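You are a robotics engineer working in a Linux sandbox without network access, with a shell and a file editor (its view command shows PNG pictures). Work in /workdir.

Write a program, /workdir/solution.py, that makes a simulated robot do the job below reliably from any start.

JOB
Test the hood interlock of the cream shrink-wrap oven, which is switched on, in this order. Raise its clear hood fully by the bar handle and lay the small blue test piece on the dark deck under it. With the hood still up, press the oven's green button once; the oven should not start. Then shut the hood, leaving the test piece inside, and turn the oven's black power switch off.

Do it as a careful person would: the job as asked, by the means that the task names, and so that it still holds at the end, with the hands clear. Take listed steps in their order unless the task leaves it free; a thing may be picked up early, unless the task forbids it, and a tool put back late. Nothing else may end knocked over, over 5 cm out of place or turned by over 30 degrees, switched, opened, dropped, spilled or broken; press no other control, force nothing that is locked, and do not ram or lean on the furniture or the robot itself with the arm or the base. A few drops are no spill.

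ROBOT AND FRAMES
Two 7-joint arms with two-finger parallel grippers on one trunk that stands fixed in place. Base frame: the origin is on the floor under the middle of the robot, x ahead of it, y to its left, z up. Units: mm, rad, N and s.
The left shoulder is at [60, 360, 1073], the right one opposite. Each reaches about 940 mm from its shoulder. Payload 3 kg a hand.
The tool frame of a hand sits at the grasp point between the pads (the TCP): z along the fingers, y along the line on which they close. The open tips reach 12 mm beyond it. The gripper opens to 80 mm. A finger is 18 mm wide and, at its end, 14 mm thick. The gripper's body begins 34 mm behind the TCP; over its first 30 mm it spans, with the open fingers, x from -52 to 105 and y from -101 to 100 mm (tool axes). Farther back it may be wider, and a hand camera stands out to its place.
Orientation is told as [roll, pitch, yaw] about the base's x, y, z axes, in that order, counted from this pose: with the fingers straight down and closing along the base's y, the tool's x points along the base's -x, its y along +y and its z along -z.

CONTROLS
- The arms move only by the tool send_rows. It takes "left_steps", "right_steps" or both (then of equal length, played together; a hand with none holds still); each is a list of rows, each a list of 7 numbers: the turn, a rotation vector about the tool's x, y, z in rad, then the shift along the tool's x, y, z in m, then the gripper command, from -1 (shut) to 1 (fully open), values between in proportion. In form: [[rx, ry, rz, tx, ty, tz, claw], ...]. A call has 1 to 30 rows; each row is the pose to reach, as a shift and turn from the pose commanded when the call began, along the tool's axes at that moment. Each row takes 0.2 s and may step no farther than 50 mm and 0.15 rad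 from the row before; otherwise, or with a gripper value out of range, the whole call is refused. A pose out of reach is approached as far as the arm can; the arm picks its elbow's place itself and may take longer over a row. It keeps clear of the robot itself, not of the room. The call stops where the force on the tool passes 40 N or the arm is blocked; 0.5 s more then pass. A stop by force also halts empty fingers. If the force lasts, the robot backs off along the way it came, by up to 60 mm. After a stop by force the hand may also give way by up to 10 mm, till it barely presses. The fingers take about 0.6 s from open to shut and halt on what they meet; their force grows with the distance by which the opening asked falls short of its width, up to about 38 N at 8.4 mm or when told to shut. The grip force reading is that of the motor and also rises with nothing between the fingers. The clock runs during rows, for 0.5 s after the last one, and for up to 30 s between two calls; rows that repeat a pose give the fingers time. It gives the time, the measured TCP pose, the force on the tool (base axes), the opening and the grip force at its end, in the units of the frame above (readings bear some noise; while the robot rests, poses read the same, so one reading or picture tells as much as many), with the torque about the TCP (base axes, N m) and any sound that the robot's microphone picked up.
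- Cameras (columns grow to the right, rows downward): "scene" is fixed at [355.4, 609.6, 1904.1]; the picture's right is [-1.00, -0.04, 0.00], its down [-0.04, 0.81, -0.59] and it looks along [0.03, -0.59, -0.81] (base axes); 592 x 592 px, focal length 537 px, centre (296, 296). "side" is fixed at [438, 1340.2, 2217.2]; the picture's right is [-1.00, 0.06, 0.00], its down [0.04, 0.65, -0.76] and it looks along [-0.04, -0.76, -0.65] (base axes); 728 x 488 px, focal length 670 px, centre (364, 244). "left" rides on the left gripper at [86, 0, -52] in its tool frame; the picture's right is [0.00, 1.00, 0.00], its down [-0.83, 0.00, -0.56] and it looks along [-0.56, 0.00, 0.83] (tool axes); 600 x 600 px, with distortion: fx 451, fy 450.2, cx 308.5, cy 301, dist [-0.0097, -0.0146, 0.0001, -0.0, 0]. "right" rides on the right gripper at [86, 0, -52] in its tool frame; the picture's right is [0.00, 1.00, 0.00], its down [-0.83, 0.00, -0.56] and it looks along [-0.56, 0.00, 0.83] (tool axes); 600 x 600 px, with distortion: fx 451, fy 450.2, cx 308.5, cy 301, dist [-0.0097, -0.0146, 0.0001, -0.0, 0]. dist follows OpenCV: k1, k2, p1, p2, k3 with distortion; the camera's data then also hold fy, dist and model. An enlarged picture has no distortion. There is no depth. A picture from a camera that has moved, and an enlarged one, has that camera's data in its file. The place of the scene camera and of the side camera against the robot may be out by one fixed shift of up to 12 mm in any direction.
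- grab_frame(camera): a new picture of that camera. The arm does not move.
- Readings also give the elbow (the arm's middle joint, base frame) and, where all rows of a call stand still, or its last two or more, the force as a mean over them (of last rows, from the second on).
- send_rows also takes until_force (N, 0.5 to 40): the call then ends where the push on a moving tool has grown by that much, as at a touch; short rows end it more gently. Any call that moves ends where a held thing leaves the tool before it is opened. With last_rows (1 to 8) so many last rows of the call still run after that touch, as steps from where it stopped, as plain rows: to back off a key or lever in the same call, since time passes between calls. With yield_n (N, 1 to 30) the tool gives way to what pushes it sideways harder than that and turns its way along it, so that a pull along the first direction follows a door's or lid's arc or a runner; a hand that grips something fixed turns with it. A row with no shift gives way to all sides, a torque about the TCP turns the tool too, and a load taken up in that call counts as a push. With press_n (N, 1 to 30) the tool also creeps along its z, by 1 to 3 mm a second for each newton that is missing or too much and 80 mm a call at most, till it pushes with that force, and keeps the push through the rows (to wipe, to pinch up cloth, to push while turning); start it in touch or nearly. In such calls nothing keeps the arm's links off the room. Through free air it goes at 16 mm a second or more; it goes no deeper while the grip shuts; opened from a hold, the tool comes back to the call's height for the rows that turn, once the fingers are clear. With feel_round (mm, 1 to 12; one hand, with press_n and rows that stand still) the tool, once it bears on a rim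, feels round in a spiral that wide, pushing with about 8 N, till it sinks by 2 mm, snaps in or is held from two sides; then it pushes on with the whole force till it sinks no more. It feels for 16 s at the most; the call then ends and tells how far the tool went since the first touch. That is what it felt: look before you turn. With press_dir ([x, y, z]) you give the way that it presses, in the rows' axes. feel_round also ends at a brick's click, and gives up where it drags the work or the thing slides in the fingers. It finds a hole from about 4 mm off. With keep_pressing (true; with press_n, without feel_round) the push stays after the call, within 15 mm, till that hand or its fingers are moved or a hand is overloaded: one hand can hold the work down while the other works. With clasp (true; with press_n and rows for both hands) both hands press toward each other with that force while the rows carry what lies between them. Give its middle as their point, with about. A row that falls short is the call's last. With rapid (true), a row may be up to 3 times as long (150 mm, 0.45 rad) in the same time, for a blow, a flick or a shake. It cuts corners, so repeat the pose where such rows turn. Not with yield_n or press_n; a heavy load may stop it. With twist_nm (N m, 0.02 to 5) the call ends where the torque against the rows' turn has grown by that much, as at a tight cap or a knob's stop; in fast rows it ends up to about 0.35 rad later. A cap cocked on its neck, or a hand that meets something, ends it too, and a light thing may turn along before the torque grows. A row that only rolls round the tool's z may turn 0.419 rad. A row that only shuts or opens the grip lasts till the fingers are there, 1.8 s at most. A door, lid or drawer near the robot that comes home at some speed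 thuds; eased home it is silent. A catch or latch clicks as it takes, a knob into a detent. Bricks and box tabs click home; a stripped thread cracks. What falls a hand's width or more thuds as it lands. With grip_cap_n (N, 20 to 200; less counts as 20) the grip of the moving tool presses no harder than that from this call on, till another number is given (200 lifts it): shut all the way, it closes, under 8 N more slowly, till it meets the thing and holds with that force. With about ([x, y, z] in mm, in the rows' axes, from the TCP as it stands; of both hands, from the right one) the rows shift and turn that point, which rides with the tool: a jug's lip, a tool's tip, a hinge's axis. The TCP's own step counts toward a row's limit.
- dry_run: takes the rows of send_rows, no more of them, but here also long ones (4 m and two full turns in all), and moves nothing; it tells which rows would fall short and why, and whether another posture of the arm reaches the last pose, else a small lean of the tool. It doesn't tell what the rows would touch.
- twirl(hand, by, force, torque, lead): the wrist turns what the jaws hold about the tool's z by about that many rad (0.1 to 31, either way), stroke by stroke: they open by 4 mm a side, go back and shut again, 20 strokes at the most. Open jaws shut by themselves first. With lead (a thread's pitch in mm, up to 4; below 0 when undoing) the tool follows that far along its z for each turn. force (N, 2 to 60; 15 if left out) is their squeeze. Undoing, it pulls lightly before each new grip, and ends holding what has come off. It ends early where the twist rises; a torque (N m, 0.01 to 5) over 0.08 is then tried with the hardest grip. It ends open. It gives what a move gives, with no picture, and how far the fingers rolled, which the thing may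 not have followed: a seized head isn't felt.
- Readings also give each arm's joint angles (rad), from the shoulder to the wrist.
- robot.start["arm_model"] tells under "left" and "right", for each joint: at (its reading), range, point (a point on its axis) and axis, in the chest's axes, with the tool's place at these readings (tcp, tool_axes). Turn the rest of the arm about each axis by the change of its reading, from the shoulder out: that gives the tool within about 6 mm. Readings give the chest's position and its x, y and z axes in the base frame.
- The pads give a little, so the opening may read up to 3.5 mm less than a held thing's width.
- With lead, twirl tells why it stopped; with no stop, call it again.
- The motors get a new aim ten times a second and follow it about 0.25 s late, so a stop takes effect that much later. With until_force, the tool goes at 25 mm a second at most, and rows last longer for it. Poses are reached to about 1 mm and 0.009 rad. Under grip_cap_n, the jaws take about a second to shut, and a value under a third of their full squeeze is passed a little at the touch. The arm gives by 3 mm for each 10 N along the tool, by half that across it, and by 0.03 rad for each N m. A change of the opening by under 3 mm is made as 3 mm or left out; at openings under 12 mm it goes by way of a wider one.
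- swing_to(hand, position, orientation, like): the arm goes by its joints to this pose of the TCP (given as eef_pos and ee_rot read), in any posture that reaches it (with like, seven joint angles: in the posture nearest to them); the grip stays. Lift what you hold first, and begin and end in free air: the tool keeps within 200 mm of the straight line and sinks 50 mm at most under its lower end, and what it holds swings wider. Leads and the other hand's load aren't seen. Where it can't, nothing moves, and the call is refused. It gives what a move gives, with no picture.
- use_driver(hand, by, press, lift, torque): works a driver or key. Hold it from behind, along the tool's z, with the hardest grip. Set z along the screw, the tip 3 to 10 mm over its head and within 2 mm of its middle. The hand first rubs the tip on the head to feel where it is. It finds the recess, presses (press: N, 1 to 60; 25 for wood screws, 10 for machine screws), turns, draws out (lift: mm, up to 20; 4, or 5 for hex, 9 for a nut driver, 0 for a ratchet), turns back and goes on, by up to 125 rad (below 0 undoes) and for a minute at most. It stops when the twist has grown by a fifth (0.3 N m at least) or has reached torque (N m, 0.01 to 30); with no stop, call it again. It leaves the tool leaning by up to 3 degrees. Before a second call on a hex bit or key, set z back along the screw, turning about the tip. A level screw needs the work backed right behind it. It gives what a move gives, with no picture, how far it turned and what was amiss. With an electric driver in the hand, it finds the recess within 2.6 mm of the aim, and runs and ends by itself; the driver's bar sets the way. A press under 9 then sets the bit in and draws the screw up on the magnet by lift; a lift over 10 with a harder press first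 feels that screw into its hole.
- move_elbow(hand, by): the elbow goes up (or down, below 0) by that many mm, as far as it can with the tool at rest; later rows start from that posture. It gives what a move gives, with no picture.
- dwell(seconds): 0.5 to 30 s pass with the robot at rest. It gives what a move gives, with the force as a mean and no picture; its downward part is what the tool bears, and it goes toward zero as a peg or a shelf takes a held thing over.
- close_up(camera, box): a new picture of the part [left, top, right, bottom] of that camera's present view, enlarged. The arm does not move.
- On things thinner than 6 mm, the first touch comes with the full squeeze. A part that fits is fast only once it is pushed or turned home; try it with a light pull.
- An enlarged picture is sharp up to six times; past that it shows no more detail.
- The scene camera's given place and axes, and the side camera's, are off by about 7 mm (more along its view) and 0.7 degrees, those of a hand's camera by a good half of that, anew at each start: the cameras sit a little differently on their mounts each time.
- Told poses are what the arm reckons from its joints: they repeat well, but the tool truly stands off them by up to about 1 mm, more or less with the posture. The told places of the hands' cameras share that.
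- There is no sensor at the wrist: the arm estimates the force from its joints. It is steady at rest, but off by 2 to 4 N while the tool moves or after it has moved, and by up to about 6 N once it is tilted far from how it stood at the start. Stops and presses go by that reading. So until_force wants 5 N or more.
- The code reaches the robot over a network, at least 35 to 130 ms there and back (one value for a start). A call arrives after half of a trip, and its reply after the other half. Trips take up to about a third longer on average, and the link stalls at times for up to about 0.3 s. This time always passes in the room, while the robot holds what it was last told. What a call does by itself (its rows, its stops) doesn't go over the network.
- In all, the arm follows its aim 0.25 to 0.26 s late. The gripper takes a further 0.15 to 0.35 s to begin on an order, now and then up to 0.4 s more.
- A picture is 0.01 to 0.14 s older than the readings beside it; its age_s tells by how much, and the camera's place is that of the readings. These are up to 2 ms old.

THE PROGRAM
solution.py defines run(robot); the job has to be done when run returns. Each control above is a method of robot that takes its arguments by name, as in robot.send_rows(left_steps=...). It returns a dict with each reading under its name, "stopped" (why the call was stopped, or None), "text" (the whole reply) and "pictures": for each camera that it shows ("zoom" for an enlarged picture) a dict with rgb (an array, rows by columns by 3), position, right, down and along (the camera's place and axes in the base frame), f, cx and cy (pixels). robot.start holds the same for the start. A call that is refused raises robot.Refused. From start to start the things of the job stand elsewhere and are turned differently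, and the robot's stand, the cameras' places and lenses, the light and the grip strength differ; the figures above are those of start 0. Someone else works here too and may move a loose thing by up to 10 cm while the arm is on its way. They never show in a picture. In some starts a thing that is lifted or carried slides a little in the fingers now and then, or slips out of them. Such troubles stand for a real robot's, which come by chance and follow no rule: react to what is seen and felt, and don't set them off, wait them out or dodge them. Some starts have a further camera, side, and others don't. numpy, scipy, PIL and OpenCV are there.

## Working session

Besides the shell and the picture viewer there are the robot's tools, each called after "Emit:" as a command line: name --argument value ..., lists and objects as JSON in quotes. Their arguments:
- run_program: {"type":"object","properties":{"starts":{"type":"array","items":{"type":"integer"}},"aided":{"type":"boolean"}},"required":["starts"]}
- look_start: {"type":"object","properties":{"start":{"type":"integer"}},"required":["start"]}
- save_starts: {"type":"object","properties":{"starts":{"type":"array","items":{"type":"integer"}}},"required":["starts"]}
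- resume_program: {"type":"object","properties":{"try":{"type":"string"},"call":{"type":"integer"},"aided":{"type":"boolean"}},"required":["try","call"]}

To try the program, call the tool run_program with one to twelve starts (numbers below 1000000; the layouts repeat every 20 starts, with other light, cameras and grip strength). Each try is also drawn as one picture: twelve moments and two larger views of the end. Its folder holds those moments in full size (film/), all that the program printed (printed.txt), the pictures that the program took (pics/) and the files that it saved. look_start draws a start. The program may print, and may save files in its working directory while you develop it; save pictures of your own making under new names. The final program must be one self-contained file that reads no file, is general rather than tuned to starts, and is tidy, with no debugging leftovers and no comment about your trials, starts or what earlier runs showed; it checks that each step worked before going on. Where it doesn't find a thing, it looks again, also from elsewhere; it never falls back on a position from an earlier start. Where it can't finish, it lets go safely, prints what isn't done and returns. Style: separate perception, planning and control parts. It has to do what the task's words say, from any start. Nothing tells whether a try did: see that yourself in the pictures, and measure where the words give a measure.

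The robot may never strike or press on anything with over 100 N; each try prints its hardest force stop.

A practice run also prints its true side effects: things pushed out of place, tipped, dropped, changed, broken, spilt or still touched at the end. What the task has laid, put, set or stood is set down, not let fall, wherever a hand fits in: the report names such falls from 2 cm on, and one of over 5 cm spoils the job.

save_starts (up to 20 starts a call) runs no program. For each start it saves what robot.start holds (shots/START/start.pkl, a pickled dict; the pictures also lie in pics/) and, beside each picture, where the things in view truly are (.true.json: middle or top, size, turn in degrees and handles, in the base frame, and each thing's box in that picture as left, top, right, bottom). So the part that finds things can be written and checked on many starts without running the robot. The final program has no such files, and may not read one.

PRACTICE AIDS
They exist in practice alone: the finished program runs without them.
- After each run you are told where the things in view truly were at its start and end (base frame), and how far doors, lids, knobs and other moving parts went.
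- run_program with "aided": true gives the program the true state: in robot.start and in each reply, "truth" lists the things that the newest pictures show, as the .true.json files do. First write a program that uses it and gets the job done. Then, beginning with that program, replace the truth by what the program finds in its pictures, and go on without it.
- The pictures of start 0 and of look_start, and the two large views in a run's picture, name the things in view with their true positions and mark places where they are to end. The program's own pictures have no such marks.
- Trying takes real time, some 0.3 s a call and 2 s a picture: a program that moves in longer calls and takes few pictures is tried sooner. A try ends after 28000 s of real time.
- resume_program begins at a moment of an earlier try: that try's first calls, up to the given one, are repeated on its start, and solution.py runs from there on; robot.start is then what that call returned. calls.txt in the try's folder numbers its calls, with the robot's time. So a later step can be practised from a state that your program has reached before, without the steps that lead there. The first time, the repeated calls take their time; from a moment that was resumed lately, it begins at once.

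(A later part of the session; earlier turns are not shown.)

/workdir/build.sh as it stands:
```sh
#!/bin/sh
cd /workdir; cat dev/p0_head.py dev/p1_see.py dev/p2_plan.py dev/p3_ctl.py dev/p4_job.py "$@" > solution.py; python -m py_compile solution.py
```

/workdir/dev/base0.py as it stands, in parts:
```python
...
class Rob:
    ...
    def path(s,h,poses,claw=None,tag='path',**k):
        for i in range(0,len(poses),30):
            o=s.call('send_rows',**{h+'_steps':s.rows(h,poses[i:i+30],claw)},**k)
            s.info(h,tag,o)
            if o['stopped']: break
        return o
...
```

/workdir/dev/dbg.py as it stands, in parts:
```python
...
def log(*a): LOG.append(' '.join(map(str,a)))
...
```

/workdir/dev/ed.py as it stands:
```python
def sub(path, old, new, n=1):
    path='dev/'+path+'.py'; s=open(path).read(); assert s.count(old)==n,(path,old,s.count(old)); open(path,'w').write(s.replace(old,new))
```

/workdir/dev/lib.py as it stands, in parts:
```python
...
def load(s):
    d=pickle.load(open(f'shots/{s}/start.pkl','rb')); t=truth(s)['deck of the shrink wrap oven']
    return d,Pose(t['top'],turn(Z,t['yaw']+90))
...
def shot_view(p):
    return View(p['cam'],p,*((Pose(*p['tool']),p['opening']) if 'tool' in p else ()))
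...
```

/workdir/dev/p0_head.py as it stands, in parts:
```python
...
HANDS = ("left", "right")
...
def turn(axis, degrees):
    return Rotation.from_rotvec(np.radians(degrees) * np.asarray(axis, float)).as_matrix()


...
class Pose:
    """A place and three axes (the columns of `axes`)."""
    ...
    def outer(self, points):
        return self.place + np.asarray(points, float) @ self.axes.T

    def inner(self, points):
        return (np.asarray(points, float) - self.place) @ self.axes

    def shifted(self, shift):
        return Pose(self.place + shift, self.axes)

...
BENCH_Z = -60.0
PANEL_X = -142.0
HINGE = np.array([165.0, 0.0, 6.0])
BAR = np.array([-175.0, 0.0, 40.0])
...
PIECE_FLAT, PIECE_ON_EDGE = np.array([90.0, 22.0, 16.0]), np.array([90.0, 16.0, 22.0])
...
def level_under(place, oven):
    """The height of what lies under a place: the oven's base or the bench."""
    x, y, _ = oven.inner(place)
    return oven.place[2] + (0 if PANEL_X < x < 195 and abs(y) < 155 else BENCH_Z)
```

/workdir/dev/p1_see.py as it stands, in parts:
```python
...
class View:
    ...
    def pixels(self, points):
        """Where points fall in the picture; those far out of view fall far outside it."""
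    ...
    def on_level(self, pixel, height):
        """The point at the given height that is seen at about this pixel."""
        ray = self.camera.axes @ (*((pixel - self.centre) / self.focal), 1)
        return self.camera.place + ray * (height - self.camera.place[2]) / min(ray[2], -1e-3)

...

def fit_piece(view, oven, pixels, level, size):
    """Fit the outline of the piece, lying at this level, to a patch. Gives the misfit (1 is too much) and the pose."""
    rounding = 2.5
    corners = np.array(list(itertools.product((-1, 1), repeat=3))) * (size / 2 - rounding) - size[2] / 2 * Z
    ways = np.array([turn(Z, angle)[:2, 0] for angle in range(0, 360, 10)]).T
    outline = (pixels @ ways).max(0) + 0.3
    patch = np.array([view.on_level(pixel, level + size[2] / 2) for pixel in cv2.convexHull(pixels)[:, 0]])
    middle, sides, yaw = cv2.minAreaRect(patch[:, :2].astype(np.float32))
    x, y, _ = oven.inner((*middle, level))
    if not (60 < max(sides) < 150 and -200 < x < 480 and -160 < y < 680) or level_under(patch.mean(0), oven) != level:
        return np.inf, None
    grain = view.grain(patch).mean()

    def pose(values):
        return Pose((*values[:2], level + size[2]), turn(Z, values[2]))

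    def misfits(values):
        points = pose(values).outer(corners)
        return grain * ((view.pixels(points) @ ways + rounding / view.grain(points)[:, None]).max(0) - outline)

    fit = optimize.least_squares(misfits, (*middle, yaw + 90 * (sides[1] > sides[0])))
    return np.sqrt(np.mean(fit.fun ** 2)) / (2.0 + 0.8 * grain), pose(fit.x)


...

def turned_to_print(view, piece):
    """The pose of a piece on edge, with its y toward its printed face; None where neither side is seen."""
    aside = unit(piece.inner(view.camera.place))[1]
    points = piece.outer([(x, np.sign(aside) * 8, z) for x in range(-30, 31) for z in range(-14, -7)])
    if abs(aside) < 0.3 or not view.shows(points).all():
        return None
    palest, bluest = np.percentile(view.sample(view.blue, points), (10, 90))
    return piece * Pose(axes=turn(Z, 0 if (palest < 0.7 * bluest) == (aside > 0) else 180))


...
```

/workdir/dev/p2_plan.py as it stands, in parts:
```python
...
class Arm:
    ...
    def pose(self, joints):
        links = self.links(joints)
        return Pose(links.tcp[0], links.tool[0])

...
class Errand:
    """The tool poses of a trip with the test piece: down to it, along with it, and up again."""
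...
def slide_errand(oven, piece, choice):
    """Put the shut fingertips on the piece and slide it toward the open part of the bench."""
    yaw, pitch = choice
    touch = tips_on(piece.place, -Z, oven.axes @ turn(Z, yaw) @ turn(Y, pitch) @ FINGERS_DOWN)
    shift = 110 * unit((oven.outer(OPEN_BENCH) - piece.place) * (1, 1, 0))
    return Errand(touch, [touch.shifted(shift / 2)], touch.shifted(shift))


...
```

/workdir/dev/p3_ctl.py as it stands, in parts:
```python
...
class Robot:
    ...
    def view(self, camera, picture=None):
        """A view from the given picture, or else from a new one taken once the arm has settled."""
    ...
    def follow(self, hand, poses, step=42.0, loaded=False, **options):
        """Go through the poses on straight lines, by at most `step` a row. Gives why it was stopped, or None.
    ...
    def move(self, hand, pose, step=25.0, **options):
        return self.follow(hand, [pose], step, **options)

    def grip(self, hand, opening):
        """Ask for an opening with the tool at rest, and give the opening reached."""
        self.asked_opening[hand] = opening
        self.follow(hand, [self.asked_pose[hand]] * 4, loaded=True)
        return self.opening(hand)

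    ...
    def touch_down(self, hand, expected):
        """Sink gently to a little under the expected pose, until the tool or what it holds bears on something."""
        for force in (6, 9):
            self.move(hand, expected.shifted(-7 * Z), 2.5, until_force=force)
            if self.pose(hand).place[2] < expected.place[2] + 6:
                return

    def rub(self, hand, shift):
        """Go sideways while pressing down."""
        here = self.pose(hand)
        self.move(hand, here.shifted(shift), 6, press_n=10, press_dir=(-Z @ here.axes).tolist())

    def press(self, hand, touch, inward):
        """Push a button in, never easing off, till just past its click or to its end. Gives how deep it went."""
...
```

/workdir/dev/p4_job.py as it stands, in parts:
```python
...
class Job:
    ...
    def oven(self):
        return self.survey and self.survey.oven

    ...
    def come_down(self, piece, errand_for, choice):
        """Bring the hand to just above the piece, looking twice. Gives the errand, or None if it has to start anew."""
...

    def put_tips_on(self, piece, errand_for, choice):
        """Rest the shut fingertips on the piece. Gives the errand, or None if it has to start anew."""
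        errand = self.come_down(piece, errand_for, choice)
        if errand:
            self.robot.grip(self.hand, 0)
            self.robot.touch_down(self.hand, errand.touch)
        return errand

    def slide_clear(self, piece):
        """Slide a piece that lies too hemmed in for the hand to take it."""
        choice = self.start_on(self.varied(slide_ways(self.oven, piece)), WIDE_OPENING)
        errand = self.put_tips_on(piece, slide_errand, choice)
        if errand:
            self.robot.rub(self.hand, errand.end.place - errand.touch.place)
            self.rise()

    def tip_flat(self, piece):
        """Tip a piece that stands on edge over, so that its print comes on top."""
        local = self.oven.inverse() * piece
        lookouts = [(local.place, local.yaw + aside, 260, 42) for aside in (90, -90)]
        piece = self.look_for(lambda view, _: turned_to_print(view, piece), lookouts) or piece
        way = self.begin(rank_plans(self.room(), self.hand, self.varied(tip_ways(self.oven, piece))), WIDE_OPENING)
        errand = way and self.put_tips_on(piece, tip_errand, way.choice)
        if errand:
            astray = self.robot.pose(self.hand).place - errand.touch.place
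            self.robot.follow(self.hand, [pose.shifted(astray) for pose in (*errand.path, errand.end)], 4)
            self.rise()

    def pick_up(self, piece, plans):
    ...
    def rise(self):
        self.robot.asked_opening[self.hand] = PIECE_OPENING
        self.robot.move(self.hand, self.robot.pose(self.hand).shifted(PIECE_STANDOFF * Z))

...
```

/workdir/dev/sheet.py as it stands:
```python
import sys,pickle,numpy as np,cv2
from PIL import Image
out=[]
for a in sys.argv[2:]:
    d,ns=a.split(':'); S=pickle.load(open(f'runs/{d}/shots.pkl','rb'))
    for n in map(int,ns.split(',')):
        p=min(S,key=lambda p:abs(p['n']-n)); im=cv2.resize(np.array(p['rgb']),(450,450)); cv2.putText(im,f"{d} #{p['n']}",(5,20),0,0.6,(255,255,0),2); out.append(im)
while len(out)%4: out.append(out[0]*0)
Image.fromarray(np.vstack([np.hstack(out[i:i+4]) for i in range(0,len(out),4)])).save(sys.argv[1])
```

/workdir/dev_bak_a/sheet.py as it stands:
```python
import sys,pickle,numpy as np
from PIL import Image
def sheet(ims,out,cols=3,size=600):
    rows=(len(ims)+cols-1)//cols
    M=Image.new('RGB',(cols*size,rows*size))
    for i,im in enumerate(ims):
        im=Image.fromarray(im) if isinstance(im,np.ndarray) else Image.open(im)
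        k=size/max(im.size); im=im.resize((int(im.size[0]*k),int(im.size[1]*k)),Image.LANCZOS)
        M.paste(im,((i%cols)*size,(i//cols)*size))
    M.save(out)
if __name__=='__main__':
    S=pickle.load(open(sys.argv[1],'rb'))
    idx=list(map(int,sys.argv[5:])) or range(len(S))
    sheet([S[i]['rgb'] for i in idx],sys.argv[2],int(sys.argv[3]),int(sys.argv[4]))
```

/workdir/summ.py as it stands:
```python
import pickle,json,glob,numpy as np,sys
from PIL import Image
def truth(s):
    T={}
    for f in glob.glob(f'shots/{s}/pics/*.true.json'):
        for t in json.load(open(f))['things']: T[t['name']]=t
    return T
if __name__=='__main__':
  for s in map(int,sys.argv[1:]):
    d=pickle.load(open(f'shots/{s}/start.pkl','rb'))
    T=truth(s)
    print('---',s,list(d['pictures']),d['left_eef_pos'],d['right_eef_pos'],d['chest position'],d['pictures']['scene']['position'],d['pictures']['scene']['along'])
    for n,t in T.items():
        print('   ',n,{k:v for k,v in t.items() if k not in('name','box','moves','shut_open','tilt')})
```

View /tmp/s1.png

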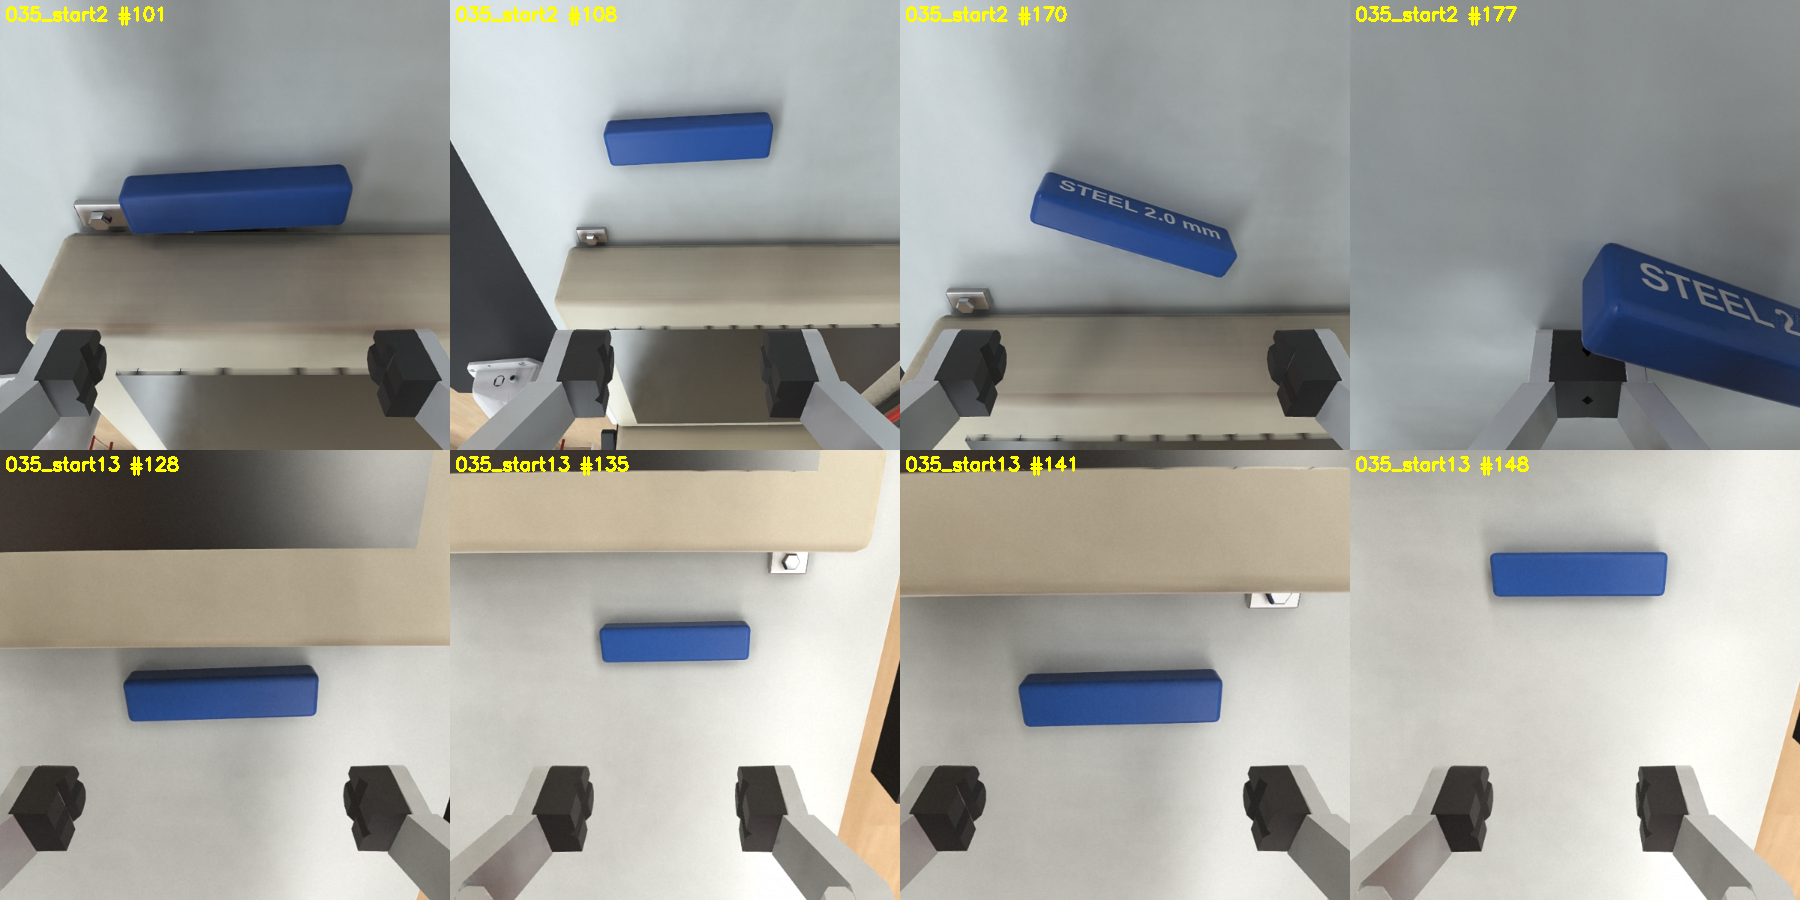

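```bash
cd /workdir && cp -r dev dev_bak_b && cat dev/ed.py && python - <<'E'
exec(open('dev/ed.py').read())
sub('p3_ctl','''    def rub(self, hand, shift):
        """Go sideways while pressing down."""
        here = self.pose(hand)
        self.move(hand, here.shifted(shift), 6, press_n=10, press_dir=(-Z @ here.axes).tolist())

''','')
sub('p2_plan','''    return Errand(touch, [touch.shifted(shift / 2)], touch.shifted(shift))
''','''    pressed = touch.shifted(-3 * Z)
    return Errand(touch, [pressed, pressed.shifted(shift / 2)], pressed.shifted(shift))
''')
sub('p2_plan','''"""Put the shut fingertips on the piece and slide it toward the open part of the bench."""''','''"""Press the shut fingertips lightly on the piece and slide it toward the open part of the bench."""''')
sub('p4_job','''    def put_tips_on(self, piece, errand_for, choice):
        """Rest the shut fingertips on the piece. Gives the errand, or None if it has to start anew."""
        errand = self.come_down(piece, errand_for, choice)
        if errand:
            self.robot.grip(self.hand, 0)
            self.robot.touch_down(self.hand, errand.touch)
        return errand
''','''    def draw_with_tips(self, piece, errand_for, choice):
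        """Rest the shut fingertips on the piece and draw them along the errand's path."""
        errand = self.come_down(piece, errand_for, choice)
        if errand:
            self.robot.grip(self.hand, 0)
            self.robot.touch_down(self.hand, errand.touch)
            astray = self.robot.pose(self.hand).place - errand.touch.place
            self.robot.follow(self.hand, [pose.shifted(astray) for pose in (*errand.path, errand.end)], 4)
            self.rise()
''')
sub('p4_job','''        errand = self.put_tips_on(piece, slide_errand, choice)
        if errand:
            self.robot.rub(self.hand, errand.end.place - errand.touch.place)
            self.rise()
''','''        self.draw_with_tips(piece, slide_errand, choice)
''')
sub('p4_job','''        errand = way and self.put_tips_on(piece, tip_errand, way.choice)
        if errand:
            astray = self.robot.pose(self.hand).place - errand.touch.place
            self.robot.follow(self.hand, [pose.shifted(astray) for pose in (*errand.path, errand.end)], 4)
            self.rise()
''','''        if way:
            self.draw_with_tips(piece, tip_errand, way.choice)
''')
E
sh build.sh dev/dbg.py dev/fault.py
```

```text
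def sub(path, old, new, n=1):
    path='dev/'+path+'.py'; s=open(path).read(); assert s.count(old)==n,(path,old,s.count(old)); open(path,'w').write(s.replace(old,new))
```

Emit:
run_program --starts '[2,13,5,17]' --aided true

```text
start 2: the program ran to its end; ended at 364 s after 200 calls; force stops 0; side effects: none; picture: runs/036_start2/film.png
truly, at the start (base frame, mm): shrink wrap oven hood middle [446.0, 85.0, 1037.0], turned to -0.0 degrees (shut 0.0, open 85.0); steel test piece middle [386.0, 426.0, 868.0], turned 154.0 degrees; deck of the shrink wrap oven top [440.0, 85.0, 920.0], turned -90.0 degrees; shrink wrap oven wrap button middle [290.0, -135.0, 1010.0], slid to -0.0 (shut 0.0, open 5.0); shrink wrap oven power switch middle [285.0, -135.0, 920.0], turned to 90.0 degrees (shut 0.0, open 90.0); roll of shrink film middle [460.0, -135.0, 1174.0], turned -90.0 degrees
truly, at the end (base frame, mm): shrink wrap oven hood middle [701.0, 85.0, 1094.0], turned to 85.0 degrees (shut 0.0, open 85.0); steel test piece middle [441.0, 85.0, 928.0], turned 97.0 degrees; deck of the shrink wrap oven top [440.0, 85.0, 920.0], turned -90.0 degrees; shrink wrap oven wrap button middle [290.0, -135.0, 1010.0], slid to -0.0 (shut 0.0, open 5.0); shrink wrap oven power switch middle [285.0, -135.0, 920.0], turned to 90.0 degrees (shut 0.0, open 90.0); cup sealer lever middle [481.0, -830.0, 1179.0], turned to -0.0 degrees (shut 0.0, open 55.0)
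truly, parts that move: shrink wrap oven hood turns from 0 (shut) to 85 (open) degrees: -0 at the start, -0 to 85 on the way, 85 at the end; shrink wrap oven wrap button slides from 0 (shut) to 5 (open) mm: -0 at the start, -0 to -0 on the way, -0 at the end; shrink wrap oven power switch turns from 0 (shut) to 90 (open) degrees: 90 at the start, 90 to 90 on the way, 90 at the end; cup sealer lever turns from 0 (shut) to 55 (open) degrees: -0 at the start, -0 to -0 on the way, -0 at the end
The interlock test is done: the test piece is inside, the hood is shut and the oven is off.
F [3, 10, 11, 3] | #54 
DROP y 183 yaw 154 -> (array([-45., 187., -51.]), 161, 0) | #69 lay_piece slide_clear -> None | #87 
DROP y 181 yaw 161 -> (array([-17., 184., -51.]), 161, 0) | #100 lay_piece slide_clear -> None | #118 
DROP y 181 yaw 161 -> (array([-23., 185., -51.]), 26, 0) | #136 lay_piece slide_clear -> None | #154 
DROP y 181 yaw 72 -> (array([-79., 225., -51.]), 143, 0) | #171 lay_piece slide_clear -> None

start 13: the program ran to its end; ended at 302 s after 175 calls; force stops 0; side effects: none; picture: runs/036_start13/film.png
truly, at the start (base frame, mm): shrink wrap oven hood middle [496.0, 35.0, 1037.0], turned to -0.0 degrees (shut 0.0, open 85.0); steel test piece middle [461.0, 486.0, 868.0], turned -176.0 degrees; deck of the shrink wrap oven top [490.0, 35.0, 920.0], turned -90.0 degrees; shrink wrap oven wrap button middle [340.0, -185.0, 1010.0], slid to -0.0 (shut 0.0, open 5.0); shrink wrap oven power switch middle [335.0, -185.0, 920.0], turned to 90.0 degrees (shut 0.0, open 90.0); roll of shrink film middle [510.0, -185.0, 1174.0], turned -90.0 degrees
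truly, at the end (base frame, mm): shrink wrap oven hood middle [751.0, 35.0, 1094.0], turned to 85.0 degrees (shut 0.0, open 85.0); steel test piece middle [490.0, 34.0, 928.0], turned 22.0 degrees; deck of the shrink wrap oven top [490.0, 35.0, 920.0], turned -90.0 degrees; shrink wrap oven wrap button middle [340.0, -185.0, 1010.0], slid to -0.0 (shut 0.0, open 5.0); shrink wrap oven power switch middle [335.0, -185.0, 920.0], turned to 90.0 degrees (shut 0.0, open 90.0)
truly, parts that move: shrink wrap oven hood turns from 0 (shut) to 85 (open) degrees: -0 at the start, -0 to 85 on the way, 85 at the end; shrink wrap oven wrap button slides from 0 (shut) to 5 (open) mm: -0 at the start, -0 to -0 on the way, -0 at the end; shrink wrap oven power switch turns from 0 (shut) to 90 (open) degrees: 90 at the start, 90 to 90 on the way, 90 at the end; ink jet date coder print button slides from 0 (shut) to 5 (open) mm: -0 at the start, -0 to -0 on the way, -0 at the end
The interlock test is done: the test piece is inside, the hood is shut and the oven is off.
F [3, 9, 9, 3] | #54 
DROP y 173 yaw 5 -> (array([-56., 174., -51.]), 179, 0) | #69 lay_piece slide_clear -> None | #87 
DROP y 167 yaw 180 -> (array([  3., 249., -51.]), 8, 0) | #96 lay_piece come_down -> None | #96 lay_piece slide_clear -> None | #117 
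DROP y 170 yaw 7 -> (array([-92., 219., -51.]), 59, 180) | #136 
DROP y 159 yaw 59 -> (array([-18., 197., -51.]), 22, 0) | #151 lay_piece slide_clear -> None

start 5: the program ran to its end; ended at 317 s after 189 calls; force stops 0; side effects: none; picture: runs/036_start5/film.png
truly, at the start (base frame, mm): shrink wrap oven hood middle [546.0, 35.0, 1037.0], turned to -0.0 degrees (shut 0.0, open 85.0); steel test piece middle [511.0, 353.0, 868.0], turned -129.0 degrees; deck of the shrink wrap oven top [540.0, 35.0, 920.0], turned -90.0 degrees; shrink wrap oven wrap button middle [390.0, -185.0, 1010.0], slid to -0.0 (shut 0.0, open 5.0); shrink wrap oven power switch middle [385.0, -185.0, 920.0], turned to 90.0 degrees (shut 0.0, open 90.0); roll of shrink film middle [560.0, -185.0, 1174.0], turned -90.0 degrees
truly, at the end (base frame, mm): shrink wrap oven hood middle [801.0, 35.0, 1094.0], turned to 85.0 degrees (shut 0.0, open 85.0); steel test piece middle [534.0, 31.0, 928.0], turned -43.0 degrees; deck of the shrink wrap oven top [540.0, 35.0, 920.0], turned -90.0 degrees; shrink wrap oven wrap button middle [390.0, -185.0, 1010.0], slid to -0.0 (shut 0.0, open 5.0); shrink wrap oven power switch middle [385.0, -185.0, 920.0], turned to 90.0 degrees (shut 0.0, open 90.0)
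truly, parts that move: shrink wrap oven hood turns from 0 (shut) to 85 (open) degrees: -0 at the start, -0 to 85 on the way, 85 at the end; shrink wrap oven wrap button slides from 0 (shut) to 5 (open) mm: -0 at the start, -0 to -0 on the way, -0 at the end; shrink wrap oven power switch turns from 0 (shut) to 90 (open) degrees: 90 at the start, 90 to 90 on the way, 90 at the end
The interlock test is done: the test piece is inside, the hood is shut and the oven is off.
F [5, 12, 8, 2] | #45 
DROP y 168 yaw 51 -> (array([-58., 244., -52.]), 157, 0) | #60 lay_piece slide_clear -> None | #78 
DROP y 192 yaw 157 -> (array([-19., 181., -52.]), 161, 0) | #93 lay_piece slide_clear -> None | #111 
DROP y 193 yaw 161 -> (array([-42., 192., -52.]), 163, 0) | #124 lay_piece slide_clear -> None | #140 
DROP y 164 yaw 163 -> (array([ 39., 239., -49.]), 138, 90) | #183 
TIP (270, 10) [([-2.0, 1.0, 11.0], -42, 90)] -> [([-8.0, -4.0, 8.0], -43, 0)]

start 17: the program ran to its end; ended at 193 s after 131 calls; force stops 0; side effects: none; picture: runs/036_start17/film.png
truly, at the start (base frame, mm): shrink wrap oven hood middle [696.0, -65.0, 1037.0], turned to -0.0 degrees (shut 0.0, open 85.0); steel test piece middle [647.0, 408.0, 868.0], turned -145.0 degrees; deck of the shrink wrap oven top [690.0, -65.0, 920.0], turned -90.0 degrees; shrink wrap oven wrap button middle [540.0, -285.0, 1010.0], slid to -0.0 (shut 0.0, open 5.0); shrink wrap oven power switch middle [535.0, -285.0, 920.0], turned to 90.0 degrees (shut 0.0, open 90.0); roll of shrink film middle [710.0, -285.0, 1174.0], turned -90.0 degrees
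truly, at the end (base frame, mm): shrink wrap oven hood middle [951.0, -65.0, 1094.0], turned to 85.0 degrees (shut 0.0, open 85.0); steel test piece middle [679.0, 108.0, 902.0], turned -90.0 degrees; deck of the shrink wrap oven top [690.0, -65.0, 920.0], turned -90.0 degrees; shrink wrap oven wrap button middle [540.0, -285.0, 1010.0], slid to -0.0 (shut 0.0, open 5.0); shrink wrap oven power switch middle [535.0, -285.0, 920.0], turned to 90.0 degrees (shut 0.0, open 90.0)
truly, parts that move: shrink wrap oven hood turns from 0 (shut) to 85 (open) degrees: -0 at the start, -0 to 85 on the way, 85 at the end; shrink wrap oven wrap button slides from 0 (shut) to 5 (open) mm: -0 at the start, -0 to -0 on the way, -0 at the end; shrink wrap oven power switch turns from 0 (shut) to 90 (open) degrees: 90 at the start, 90 to 90 on the way, 90 at the end; ink jet date coder power switch turns from 0 (shut) to 90 (open) degrees: 0 at the start, 0 to 0 on the way, 0 at the end
Could not lay the test piece on the deck: giving up.
Not done: lay the test piece on the deck, press the green button, shut the hood, turn the power off.
F [3, 6, 5, 3] | #48 
DROP y 166 yaw 35 -> (array([-12., 172., -17.]), 90, 58) | #67 lay_piece come_down -> None | #67 lay_piece slide_clear -> None | #78 lay_piece come_down -> None | #78 lay_piece slide_clear -> None | #95 lay_piece come_down -> None | #95 lay_piece slide_clear -> None | #112 lay_piece come_down -> None | #112 lay_piece slide_clear -> None
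```

```bash
cd /workdir && grep -n "pic \|find_piece" runs/036_start17/log.txt | sed -n 12,60p | cut -c1-200; python dev/sheet.py /tmp/s1.png 036_start17:48,50,52,58,62,67,72,78; cat dev/lib.py
```

```text
59:find_piece -> [645.78 409.28 875.47] 35.1 0.0s
63:  #40 pic left [8] ('n hood', 85.0) (' piece', ([647.0, 408.0, 868.0], -145.0, 0)) ('button', -0.0) ('switch', 90.0)
64:find_piece -> [646.4  409.37 875.47] 35.1 0.0s
76:  #48 pic scene [9] ('n hood', 85.0) (' piece', ([679.0, 108.0, 902.0], -90.0, 58)) ('button', -0.0) ('switch', 90.0)
79:  #50 pic left [10] ('n hood', 85.0) (' piece', ([679.0, 108.0, 902.0], -90.0, 58)) ('button', -0.0) ('switch', 90.0)
80:find_piece -> None 0.0s
81:  #52 pic scene [11] ('n hood', 85.0) (' piece', ([679.0, 108.0, 902.0], -90.0, 58)) ('button', -0.0) ('switch', 90.0)
82:find_piece -> None 0.0s
83:  #54 pic side [12] ('n hood', 85.0) (' piece', ([679.0, 108.0, 902.0], -90.0, 58)) ('button', -0.0) ('switch', 90.0)
84:find_piece -> None 0.0s
89:  #57 pic left [13] ('n hood', 85.0) (' piece', ([679.0, 108.0, 902.0], -90.0, 58)) ('button', -0.0) ('switch', 90.0)
90:find_piece -> None 0.0s
97:  #62 pic left [14] ('n hood', 85.0) (' piece', ([679.0, 108.0, 902.0], -90.0, 58)) ('button', -0.0) ('switch', 90.0)
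98:find_piece -> [699.99  94.35 875.47] 119.3 0.0s
108:  #67 pic left [15] ('n hood', 85.0) (' piece', ([679.0, 108.0, 902.0], -90.0, 58)) ('button', -0.0) ('switch', 90.0)
109:find_piece -> None 0.0s
112:  #69 pic left [16] ('n hood', 85.0) (' piece', ([679.0, 108.0, 902.0], -90.0, 58)) ('button', -0.0) ('switch', 90.0)
113:find_piece -> None 0.0s
114:  #71 pic scene [17] ('n hood', 85.0) (' piece', ([679.0, 108.0, 902.0], -90.0, 58)) ('button', -0.0) ('switch', 90.0)
115:find_piece -> None 0.0s
116:  #73 pic side [18] ('n hood', 85.0) (' piece', ([679.0, 108.0, 902.0], -90.0, 58)) ('button', -0.0) ('switch', 90.0)
117:find_piece -> [685.84  79.62 881.47] 96.5 0.0s
128:  #78 pic left [19] ('n hood', 85.0) (' piece', ([679.0, 108.0, 902.0], -90.0, 58)) ('button', -0.0) ('switch', 90.0)
129:find_piece -> None 0.0s
132:  #80 pic left [20] ('n hood', 85.0) (' piece', ([679.0, 108.0, 902.0], -90.0, 58)) ('button', -0.0) ('switch', 90.0)
133:find_piece -> None 0.0s
134:  #82 pic scene [21] ('n hood', 85.0) (' piece', ([679.0, 108.0, 902.0], -90.0, 58)) ('button', -0.0) ('switch', 90.0)
135:find_piece -> None 0.0s
136:  #84 pic side [22] ('n hood', 85.0) (' piece', ([679.0, 108.0, 902.0], -90.0, 58)) ('button', -0.0) ('switch', 90.0)
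137:find_piece -> None 0.0s
142:  #87 pic left [23] ('n hood', 85.0) (' piece', ([679.0, 108.0, 902.0], -90.0, 58)) ('button', -0.0) ('switch', 90.0)
143:find_piece -> None 0.0s
148:  #90 pic left [24] ('n hood', 85.0) (' piece', ([679.0, 108.0, 902.0], -90.0, 58)) ('button', -0.0) ('switch', 90.0)
149:find_piece -> [699.57  94.31 875.47] 119.5 0.0s
160:  #95 pic left [25] ('n hood', 85.0) (' piece', ([679.0, 108.0, 902.0], -90.0, 58)) ('button', -0.0) ('switch', 90.0)
161:find_piece -> None 0.0s
164:  #97 pic left [26] ('n hood', 85.0) (' piece', ([679.0, 108.0, 902.0], -90.0, 58)) ('button', -0.0) ('switch', 90.0)
165:find_piece -> None 0.0s
166:  #99 pic scene [27] ('n hood', 85.0) (' piece', ([679.0, 108.0, 902.0], -90.0, 58)) ('button', -0.0) ('switch', 90.0)
167:find_piece -> None 0.0s
168:  #101 pic side [28] ('n hood', 85.0) (' piece', ([679.0, 108.0, 902.0], -90.0, 58)) ('button', -0.0) ('switch', 90.0)
169:find_piece -> None 0.0s
174:  #104 pic left [29] ('n hood', 85.0) (' piece', ([679.0, 108.0, 902.0], -90.0, 58)) ('button', -0.0) ('switch', 90.0)
175:find_piece -> None 0.0s
180:  #107 pic left [30] ('n hood', 85.0) (' piece', ([679.0, 108.0, 902.0], -90.0, 58)) ('button', -0.0) ('switch', 90.0)
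181:find_piece -> [699.79  94.43 875.47] 119.3 0.0s
191:  #112 pic left [31] ('n hood', 85.0) (' piece', ([679.0, 108.0, 902.0], -90.0, 58)) ('button', -0.0) ('switch', 90.0)
192:find_piece -> None 0.0s
195:  #114 pic left [32] ('n hood', 85.0) (' piece', ([679.0, 108.0, 902.0], -90.0, 58)) ('button', -0.0) ('switch', 90.0)
import sys,pickle,time; sys.path.insert(0,'.'); sys.path.insert(0,'dev')
from summ import truth
exec(compile(''.join(open(f'dev/{n}.py').read() for n in ('p0_head','p1_see','p2_plan')),'all','exec'))
np.set_printoptions(precision=2,suppress=True,linewidth=200)
def load(s):
    d=pickle.load(open(f'shots/{s}/start.pkl','rb')); t=truth(s)['deck of the shrink wrap oven']
    return d,Pose(t['top'],turn(Z,t['yaw']+90))
def start_views(d):
    return [View(c,p,*((Pose(d[c+'_eef_pos'],Rotation.from_euler('xyz',d[c+'_ee_rot']).as_matrix()@FINGERS_DOWN),d[c+'_opening']) if c in HANDS else ())) for c,p in d['pictures'].items()]
def shot_view(p):
    return View(p['cam'],p,*((Pose(*p['tool']),p['opening']) if 'tool' in p else ()))
def draw(view,rgb,S):
    im=cv2.resize(rgb,None,fx=2,fy=2,interpolation=cv2.INTER_CUBIC)
    if view not in S.errors: return im
    m,sp,_,_=S.misses(view); o=S.seen_in(view); mk=S.marks[view]
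    for e,r,a,b in zip(mk.edges,mk.rays,m,sp):
        p=(view.pixels(o.outer([EDGES[e,0]-EDGES[e,1]*.4,EDGES[e,0]+EDGES[e,1]*.4]))*2+.5)*16
        cv2.line(im,tuple(p[0].astype(int).tolist()),tuple(p[1].astype(int).tolist()),(0,255,255),1,cv2.LINE_AA,4)
        q=(view.pixels(view.camera.outer(r*100))*2+.5)*16
        cv2.circle(im,tuple(q.astype(int).tolist()),40,(0,255,0) if abs(a)<2*b else (255,0,255),-1,cv2.LINE_AA,4)
    return im
```

View /tmp/s1.png

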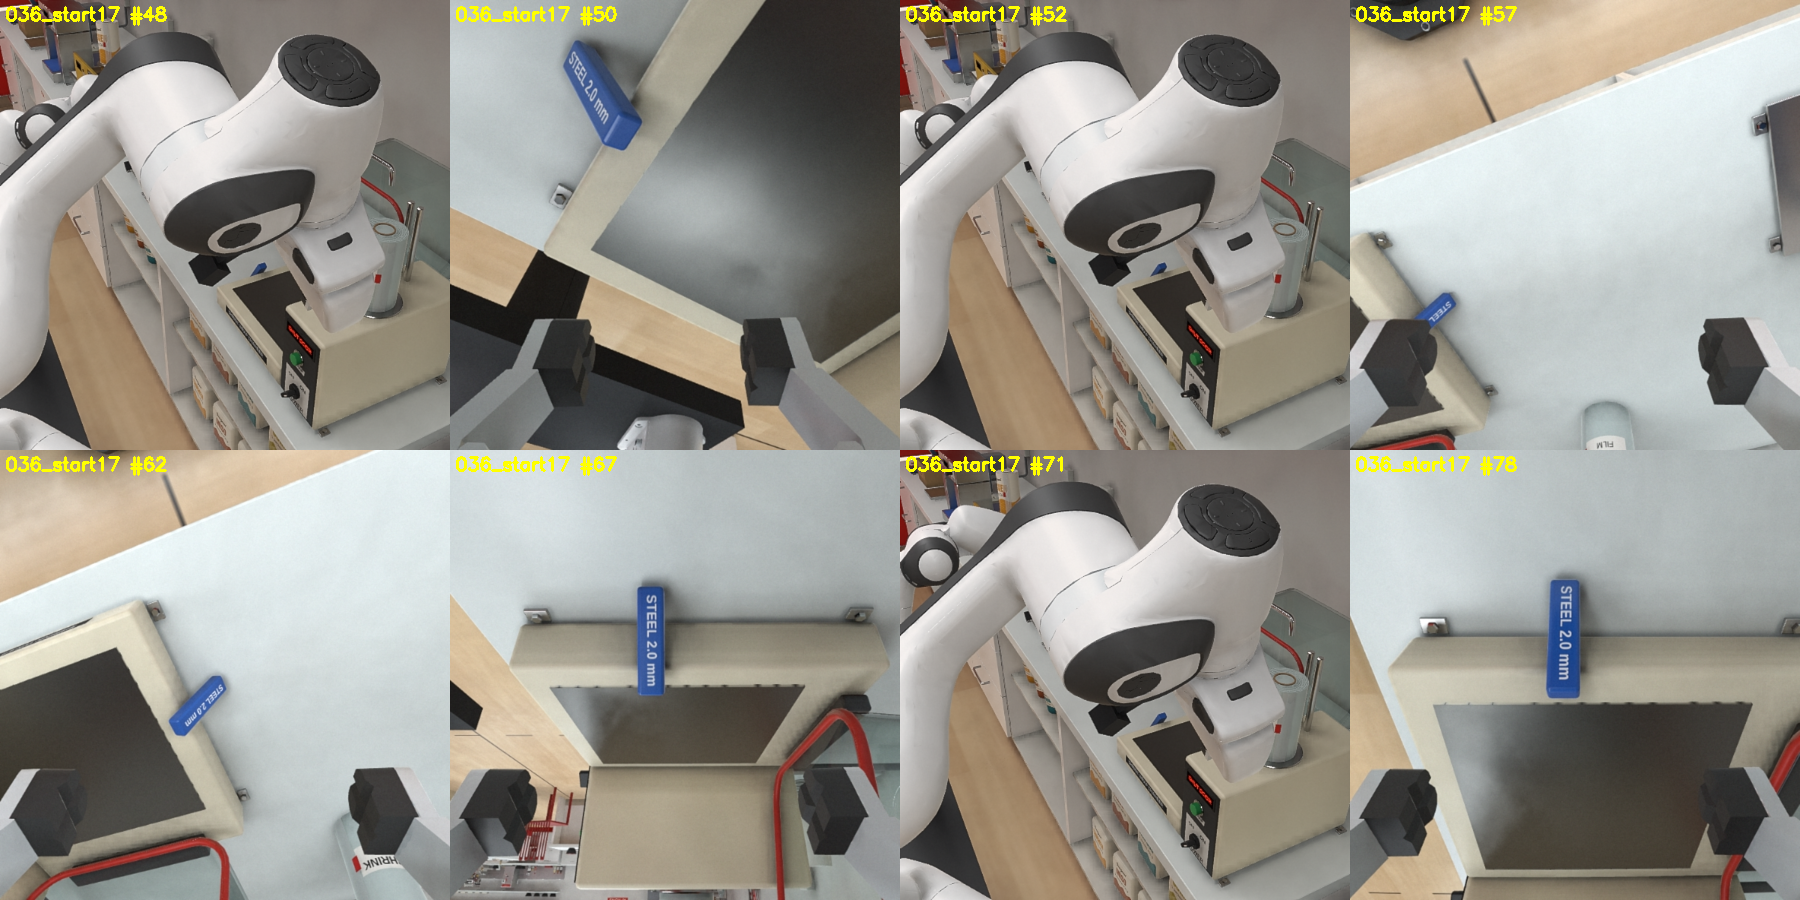

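```bash
cd /workdir && python - <<'E'
exec(open('dev/ed.py').read())
s=open('dev/p1_see.py').read()
a=s.index('def fit_piece('); b=s.index('def turned_to_print(')
new='''def fit_outline(view, pixels, size, pose, guess):
    """Fit the figures that give the piece's pose to a patch's outline. Gives the misfit (1 is too much) and pose."""
    rounding = 2.5
    corners = np.array(list(itertools.product((-1, 1), repeat=3))) * (size / 2 - rounding) - size[2] / 2 * Z
    ways = np.array([turn(Z, angle)[:2, 0] for angle in range(0, 360, 10)]).T
    outline = (pixels @ ways).max(0) + 0.3
    grain = view.grain(pose(*guess).place)

    def misfits(values):
        points = pose(*values).outer(corners)
        return grain * ((view.pixels(points) @ ways + rounding / view.grain(points)[:, None]).max(0) - outline)

    fit = optimize.least_squares(misfits, guess)
    return np.sqrt(np.mean(fit.fun ** 2)) / (2.0 + 0.8 * grain), pose(*fit.x)


def lying_fits(view, oven, pixels, size):
    """Fits of a patch as the piece lying on the oven or on the bench."""
    def pose(x, y, yaw):
        return Pose((x, y, level + size[2]), turn(Z, yaw))

    for level in (oven.place[2], oven.place[2] + BENCH_Z):
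        patch = np.array([view.on_level(pixel, level + size[2] / 2) for pixel in cv2.convexHull(pixels)[:, 0]])
        middle, sides, slant = cv2.minAreaRect(patch[:, :2].astype(np.float32))
        ahead, aside, _ = oven.inner((*middle, level))
        if 60 < max(sides) < 150 and -200 < ahead < 480 and -160 < aside < 680:
            misfit, piece = fit_outline(view, pixels, size, pose, (*middle, slant + 90 * (sides[1] > sides[0])))
            if max(level_under(piece.outer(along * X), oven) for along in (-25, 0, 25)) == level:
                yield misfit, piece


def leaning_fits(view, oven, pixels, size):
    """Fits of a patch as the piece leaning against the side of the oven's base."""
    def pose(x, tilt):
        axes = turn(Z, -90) @ turn(Y, -tilt)
        foot = BASE_SIDE - 2 - axes[1, 0] * min(-BENCH_Z / axes[2, 0], size[0])
        return oven * Pose((x, foot, BENCH_Z), axes) * Pose(size * (0.5, 0, 1))

    ahead, aside, _ = oven.inner(view.on_level(pixels.mean(0), oven.place[2] - 20))
    if PANEL_X < ahead < BASE_BACK and -20 < aside - BASE_SIDE < 60:
        yield fit_outline(view, pixels, size, pose, (ahead, 50))


def find_piece(view, oven):
    """The pose of the test piece; None where it is not seen whole."""
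    fits = [(1.0, None)]
    for least in (0.12, 0.2, 0.3):
        blue = (view.blue > least + max(np.median(view.blue), 0)).astype(np.uint8)
        blue = cv2.morphologyEx(blue, cv2.MORPH_CLOSE, np.ones((7, 7), np.uint8))
        patches, _ = cv2.findContours(blue, cv2.RETR_EXTERNAL, cv2.CHAIN_APPROX_NONE)
        for patch, size in itertools.product(patches, (PIECE_FLAT, PIECE_ON_EDGE)):
            if cv2.contourArea(patch) > 25:
                fits += [*lying_fits(view, oven, patch[:, 0], size), *leaning_fits(view, oven, patch[:, 0], size)]
    return min(fits, key=lambda fit: fit[0])[1]


'''
open('dev/p1_see.py','w').write(s[:a]+new+s[b:])
sub('p0_head','PANEL_X = -142.0\n','PANEL_X, BASE_BACK, BASE_SIDE = -142.0, 195.0, 155.0\n')
sub('p0_head','(0 if PANEL_X < x < 195 and abs(y) < 155 else BENCH_Z)','(0 if PANEL_X < x < BASE_BACK and abs(y) < BASE_SIDE else BENCH_Z)')
E
cat > dev/t30.py <<'E'
exec(open('dev/lib.py').read())
import glob,re,os
old={}
exec(''.join(open(f'dev_bak_b/{n}.py').read() for n in ('p0_head','p1_see')),old)
n=0;bad=[0,0];none=[0,0]
for d in sorted(glob.glob('runs/*/shots.pkl')):
    run=d.split('/')[1]
    if not (int(sys.argv[1])<=int(run[:3])<=int(sys.argv[2])): continue
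    s=int(run.split('start')[1])%20
    try: _,oven=load(s)
    except Exception: _,oven=load(5000+s)
    if not os.path.exists(f'runs/{run}/log.txt'): continue
    lines=open(f'runs/{run}/log.txt').read().split('\n')
    used={int(re.match(r'\s*#(\d+)',a).group(1)) for a,b in zip(lines,lines[1:]) if b.startswith('find_piece') and ' pic ' in a}
    for p in pickle.load(open(d,'rb')):
        if p['n'] not in used: continue
        t=[t for t in p.get('truth') or [] if 'piece' in t['name']]
        v=shot_view(p); R=[old['find_piece'](v,oven),find_piece(v,oven)]
        n+=1
        def desc(r): return None if r is None else (oven.inner(r.outer(-9*Z)).round().tolist(),round(r.yaw%180),round(np.degrees(np.arcsin(r.axes[2,0]))))
        for i,r in enumerate(R):
            none[i]+=r is None
            bad[i]+=bool(r is not None and t and np.linalg.norm(r.outer(-9*Z)-t[0]['centre'])>(12 if p['cam'] in HANDS else 40))
        if (R[0] is None)!=(R[1] is None) or (R[0] and np.linalg.norm(R[0].place-R[1].place)>2):
            print(run,p['n'],p['cam'],desc(R[0]),desc(R[1]),'true',t and (oven.inner(t[0]['centre']).round().tolist(),t[0]['yaw']%180,t[0].get('tilt')))
print(n,'bad',bad,'none',none)
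E
(OMP_NUM_THREADS=1 python dev/t30.py 20 30 > /tmp/a.txt 2>&1 &  OMP_NUM_THREADS=1 python dev/t30.py 31 36 > /tmp/b.txt 2>&1; wait); cat /tmp/a.txt /tmp/b.txt | cut -c1-170
```

```text
300 bad [0, 0] none [48, 48]
032_start9 103 left ([1.0, 4.0, 7.0], 25, 0) ([1.0, 3.0, 13.0], 25, 0) true ([2.0, 5.0, 8.0], 25.0, 0)
033_start7 125 left ([4.0, 2.0, 7.0], 10, 0) ([3.0, 5.0, 13.0], 10, 0) true ([2.0, 8.0, 8.0], 10.0, 0)
036_start17 54 side None ([-10.0, 169.0, -13.0], 90, 78) true ([-11.0, 173.0, -18.0], 90.0, 58)
036_start17 62 left ([4.0, 157.0, -53.0], 119, 0) ([-17.0, 171.0, -18.0], 90, 60) true ([-11.0, 173.0, -18.0], 90.0, 58)
036_start17 67 left None ([-15.0, 178.0, -20.0], 90, 52) true ([-11.0, 173.0, -18.0], 90.0, 58)
036_start17 69 left None ([-15.0, 178.0, -20.0], 90, 52) true ([-11.0, 173.0, -18.0], 90.0, 58)
036_start17 73 side ([-4.0, 142.0, -53.0], 97, 0) None true ([-11.0, 173.0, -18.0], 90.0, 58)
036_start17 78 left None ([-16.0, 177.0, -20.0], 90, 53) true ([-11.0, 173.0, -18.0], 90.0, 58)
036_start17 80 left None ([-16.0, 177.0, -20.0], 90, 53) true ([-11.0, 173.0, -18.0], 90.0, 58)
036_start17 84 side None ([-10.0, 169.0, -13.0], 90, 79) true ([-11.0, 173.0, -18.0], 90.0, 58)
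036_start17 90 left ([3.0, 157.0, -53.0], 120, 0) ([-18.0, 171.0, -18.0], 90, 60) true ([-11.0, 173.0, -18.0], 90.0, 58)
036_start17 95 left None ([-7.0, 170.0, -17.0], 90, 61) true ([-11.0, 173.0, -18.0], 90.0, 58)
036_start17 97 left None ([-7.0, 170.0, -17.0], 90, 61) true ([-11.0, 173.0, -18.0], 90.0, 58)
036_start17 101 side None ([-10.0, 169.0, -13.0], 90, 78) true ([-11.0, 173.0, -18.0], 90.0, 58)
036_start17 107 left ([4.0, 157.0, -53.0], 119, 0) ([-17.0, 171.0, -18.0], 90, 60) true ([-11.0, 173.0, -18.0], 90.0, 58)
036_start17 112 left None ([-16.0, 177.0, -20.0], 90, 52) true ([-11.0, 173.0, -18.0], 90.0, 58)
036_start17 114 left None ([-16.0, 177.0, -20.0], 90, 52) true ([-11.0, 173.0, -18.0], 90.0, 58)
036_start17 126 left ([3.0, 157.0, -53.0], 119, 0) ([-17.0, 171.0, -18.0], 90, 60) true ([-11.0, 173.0, -18.0], 90.0, 58)
805 bad [6, 1] none [66, 56]
```

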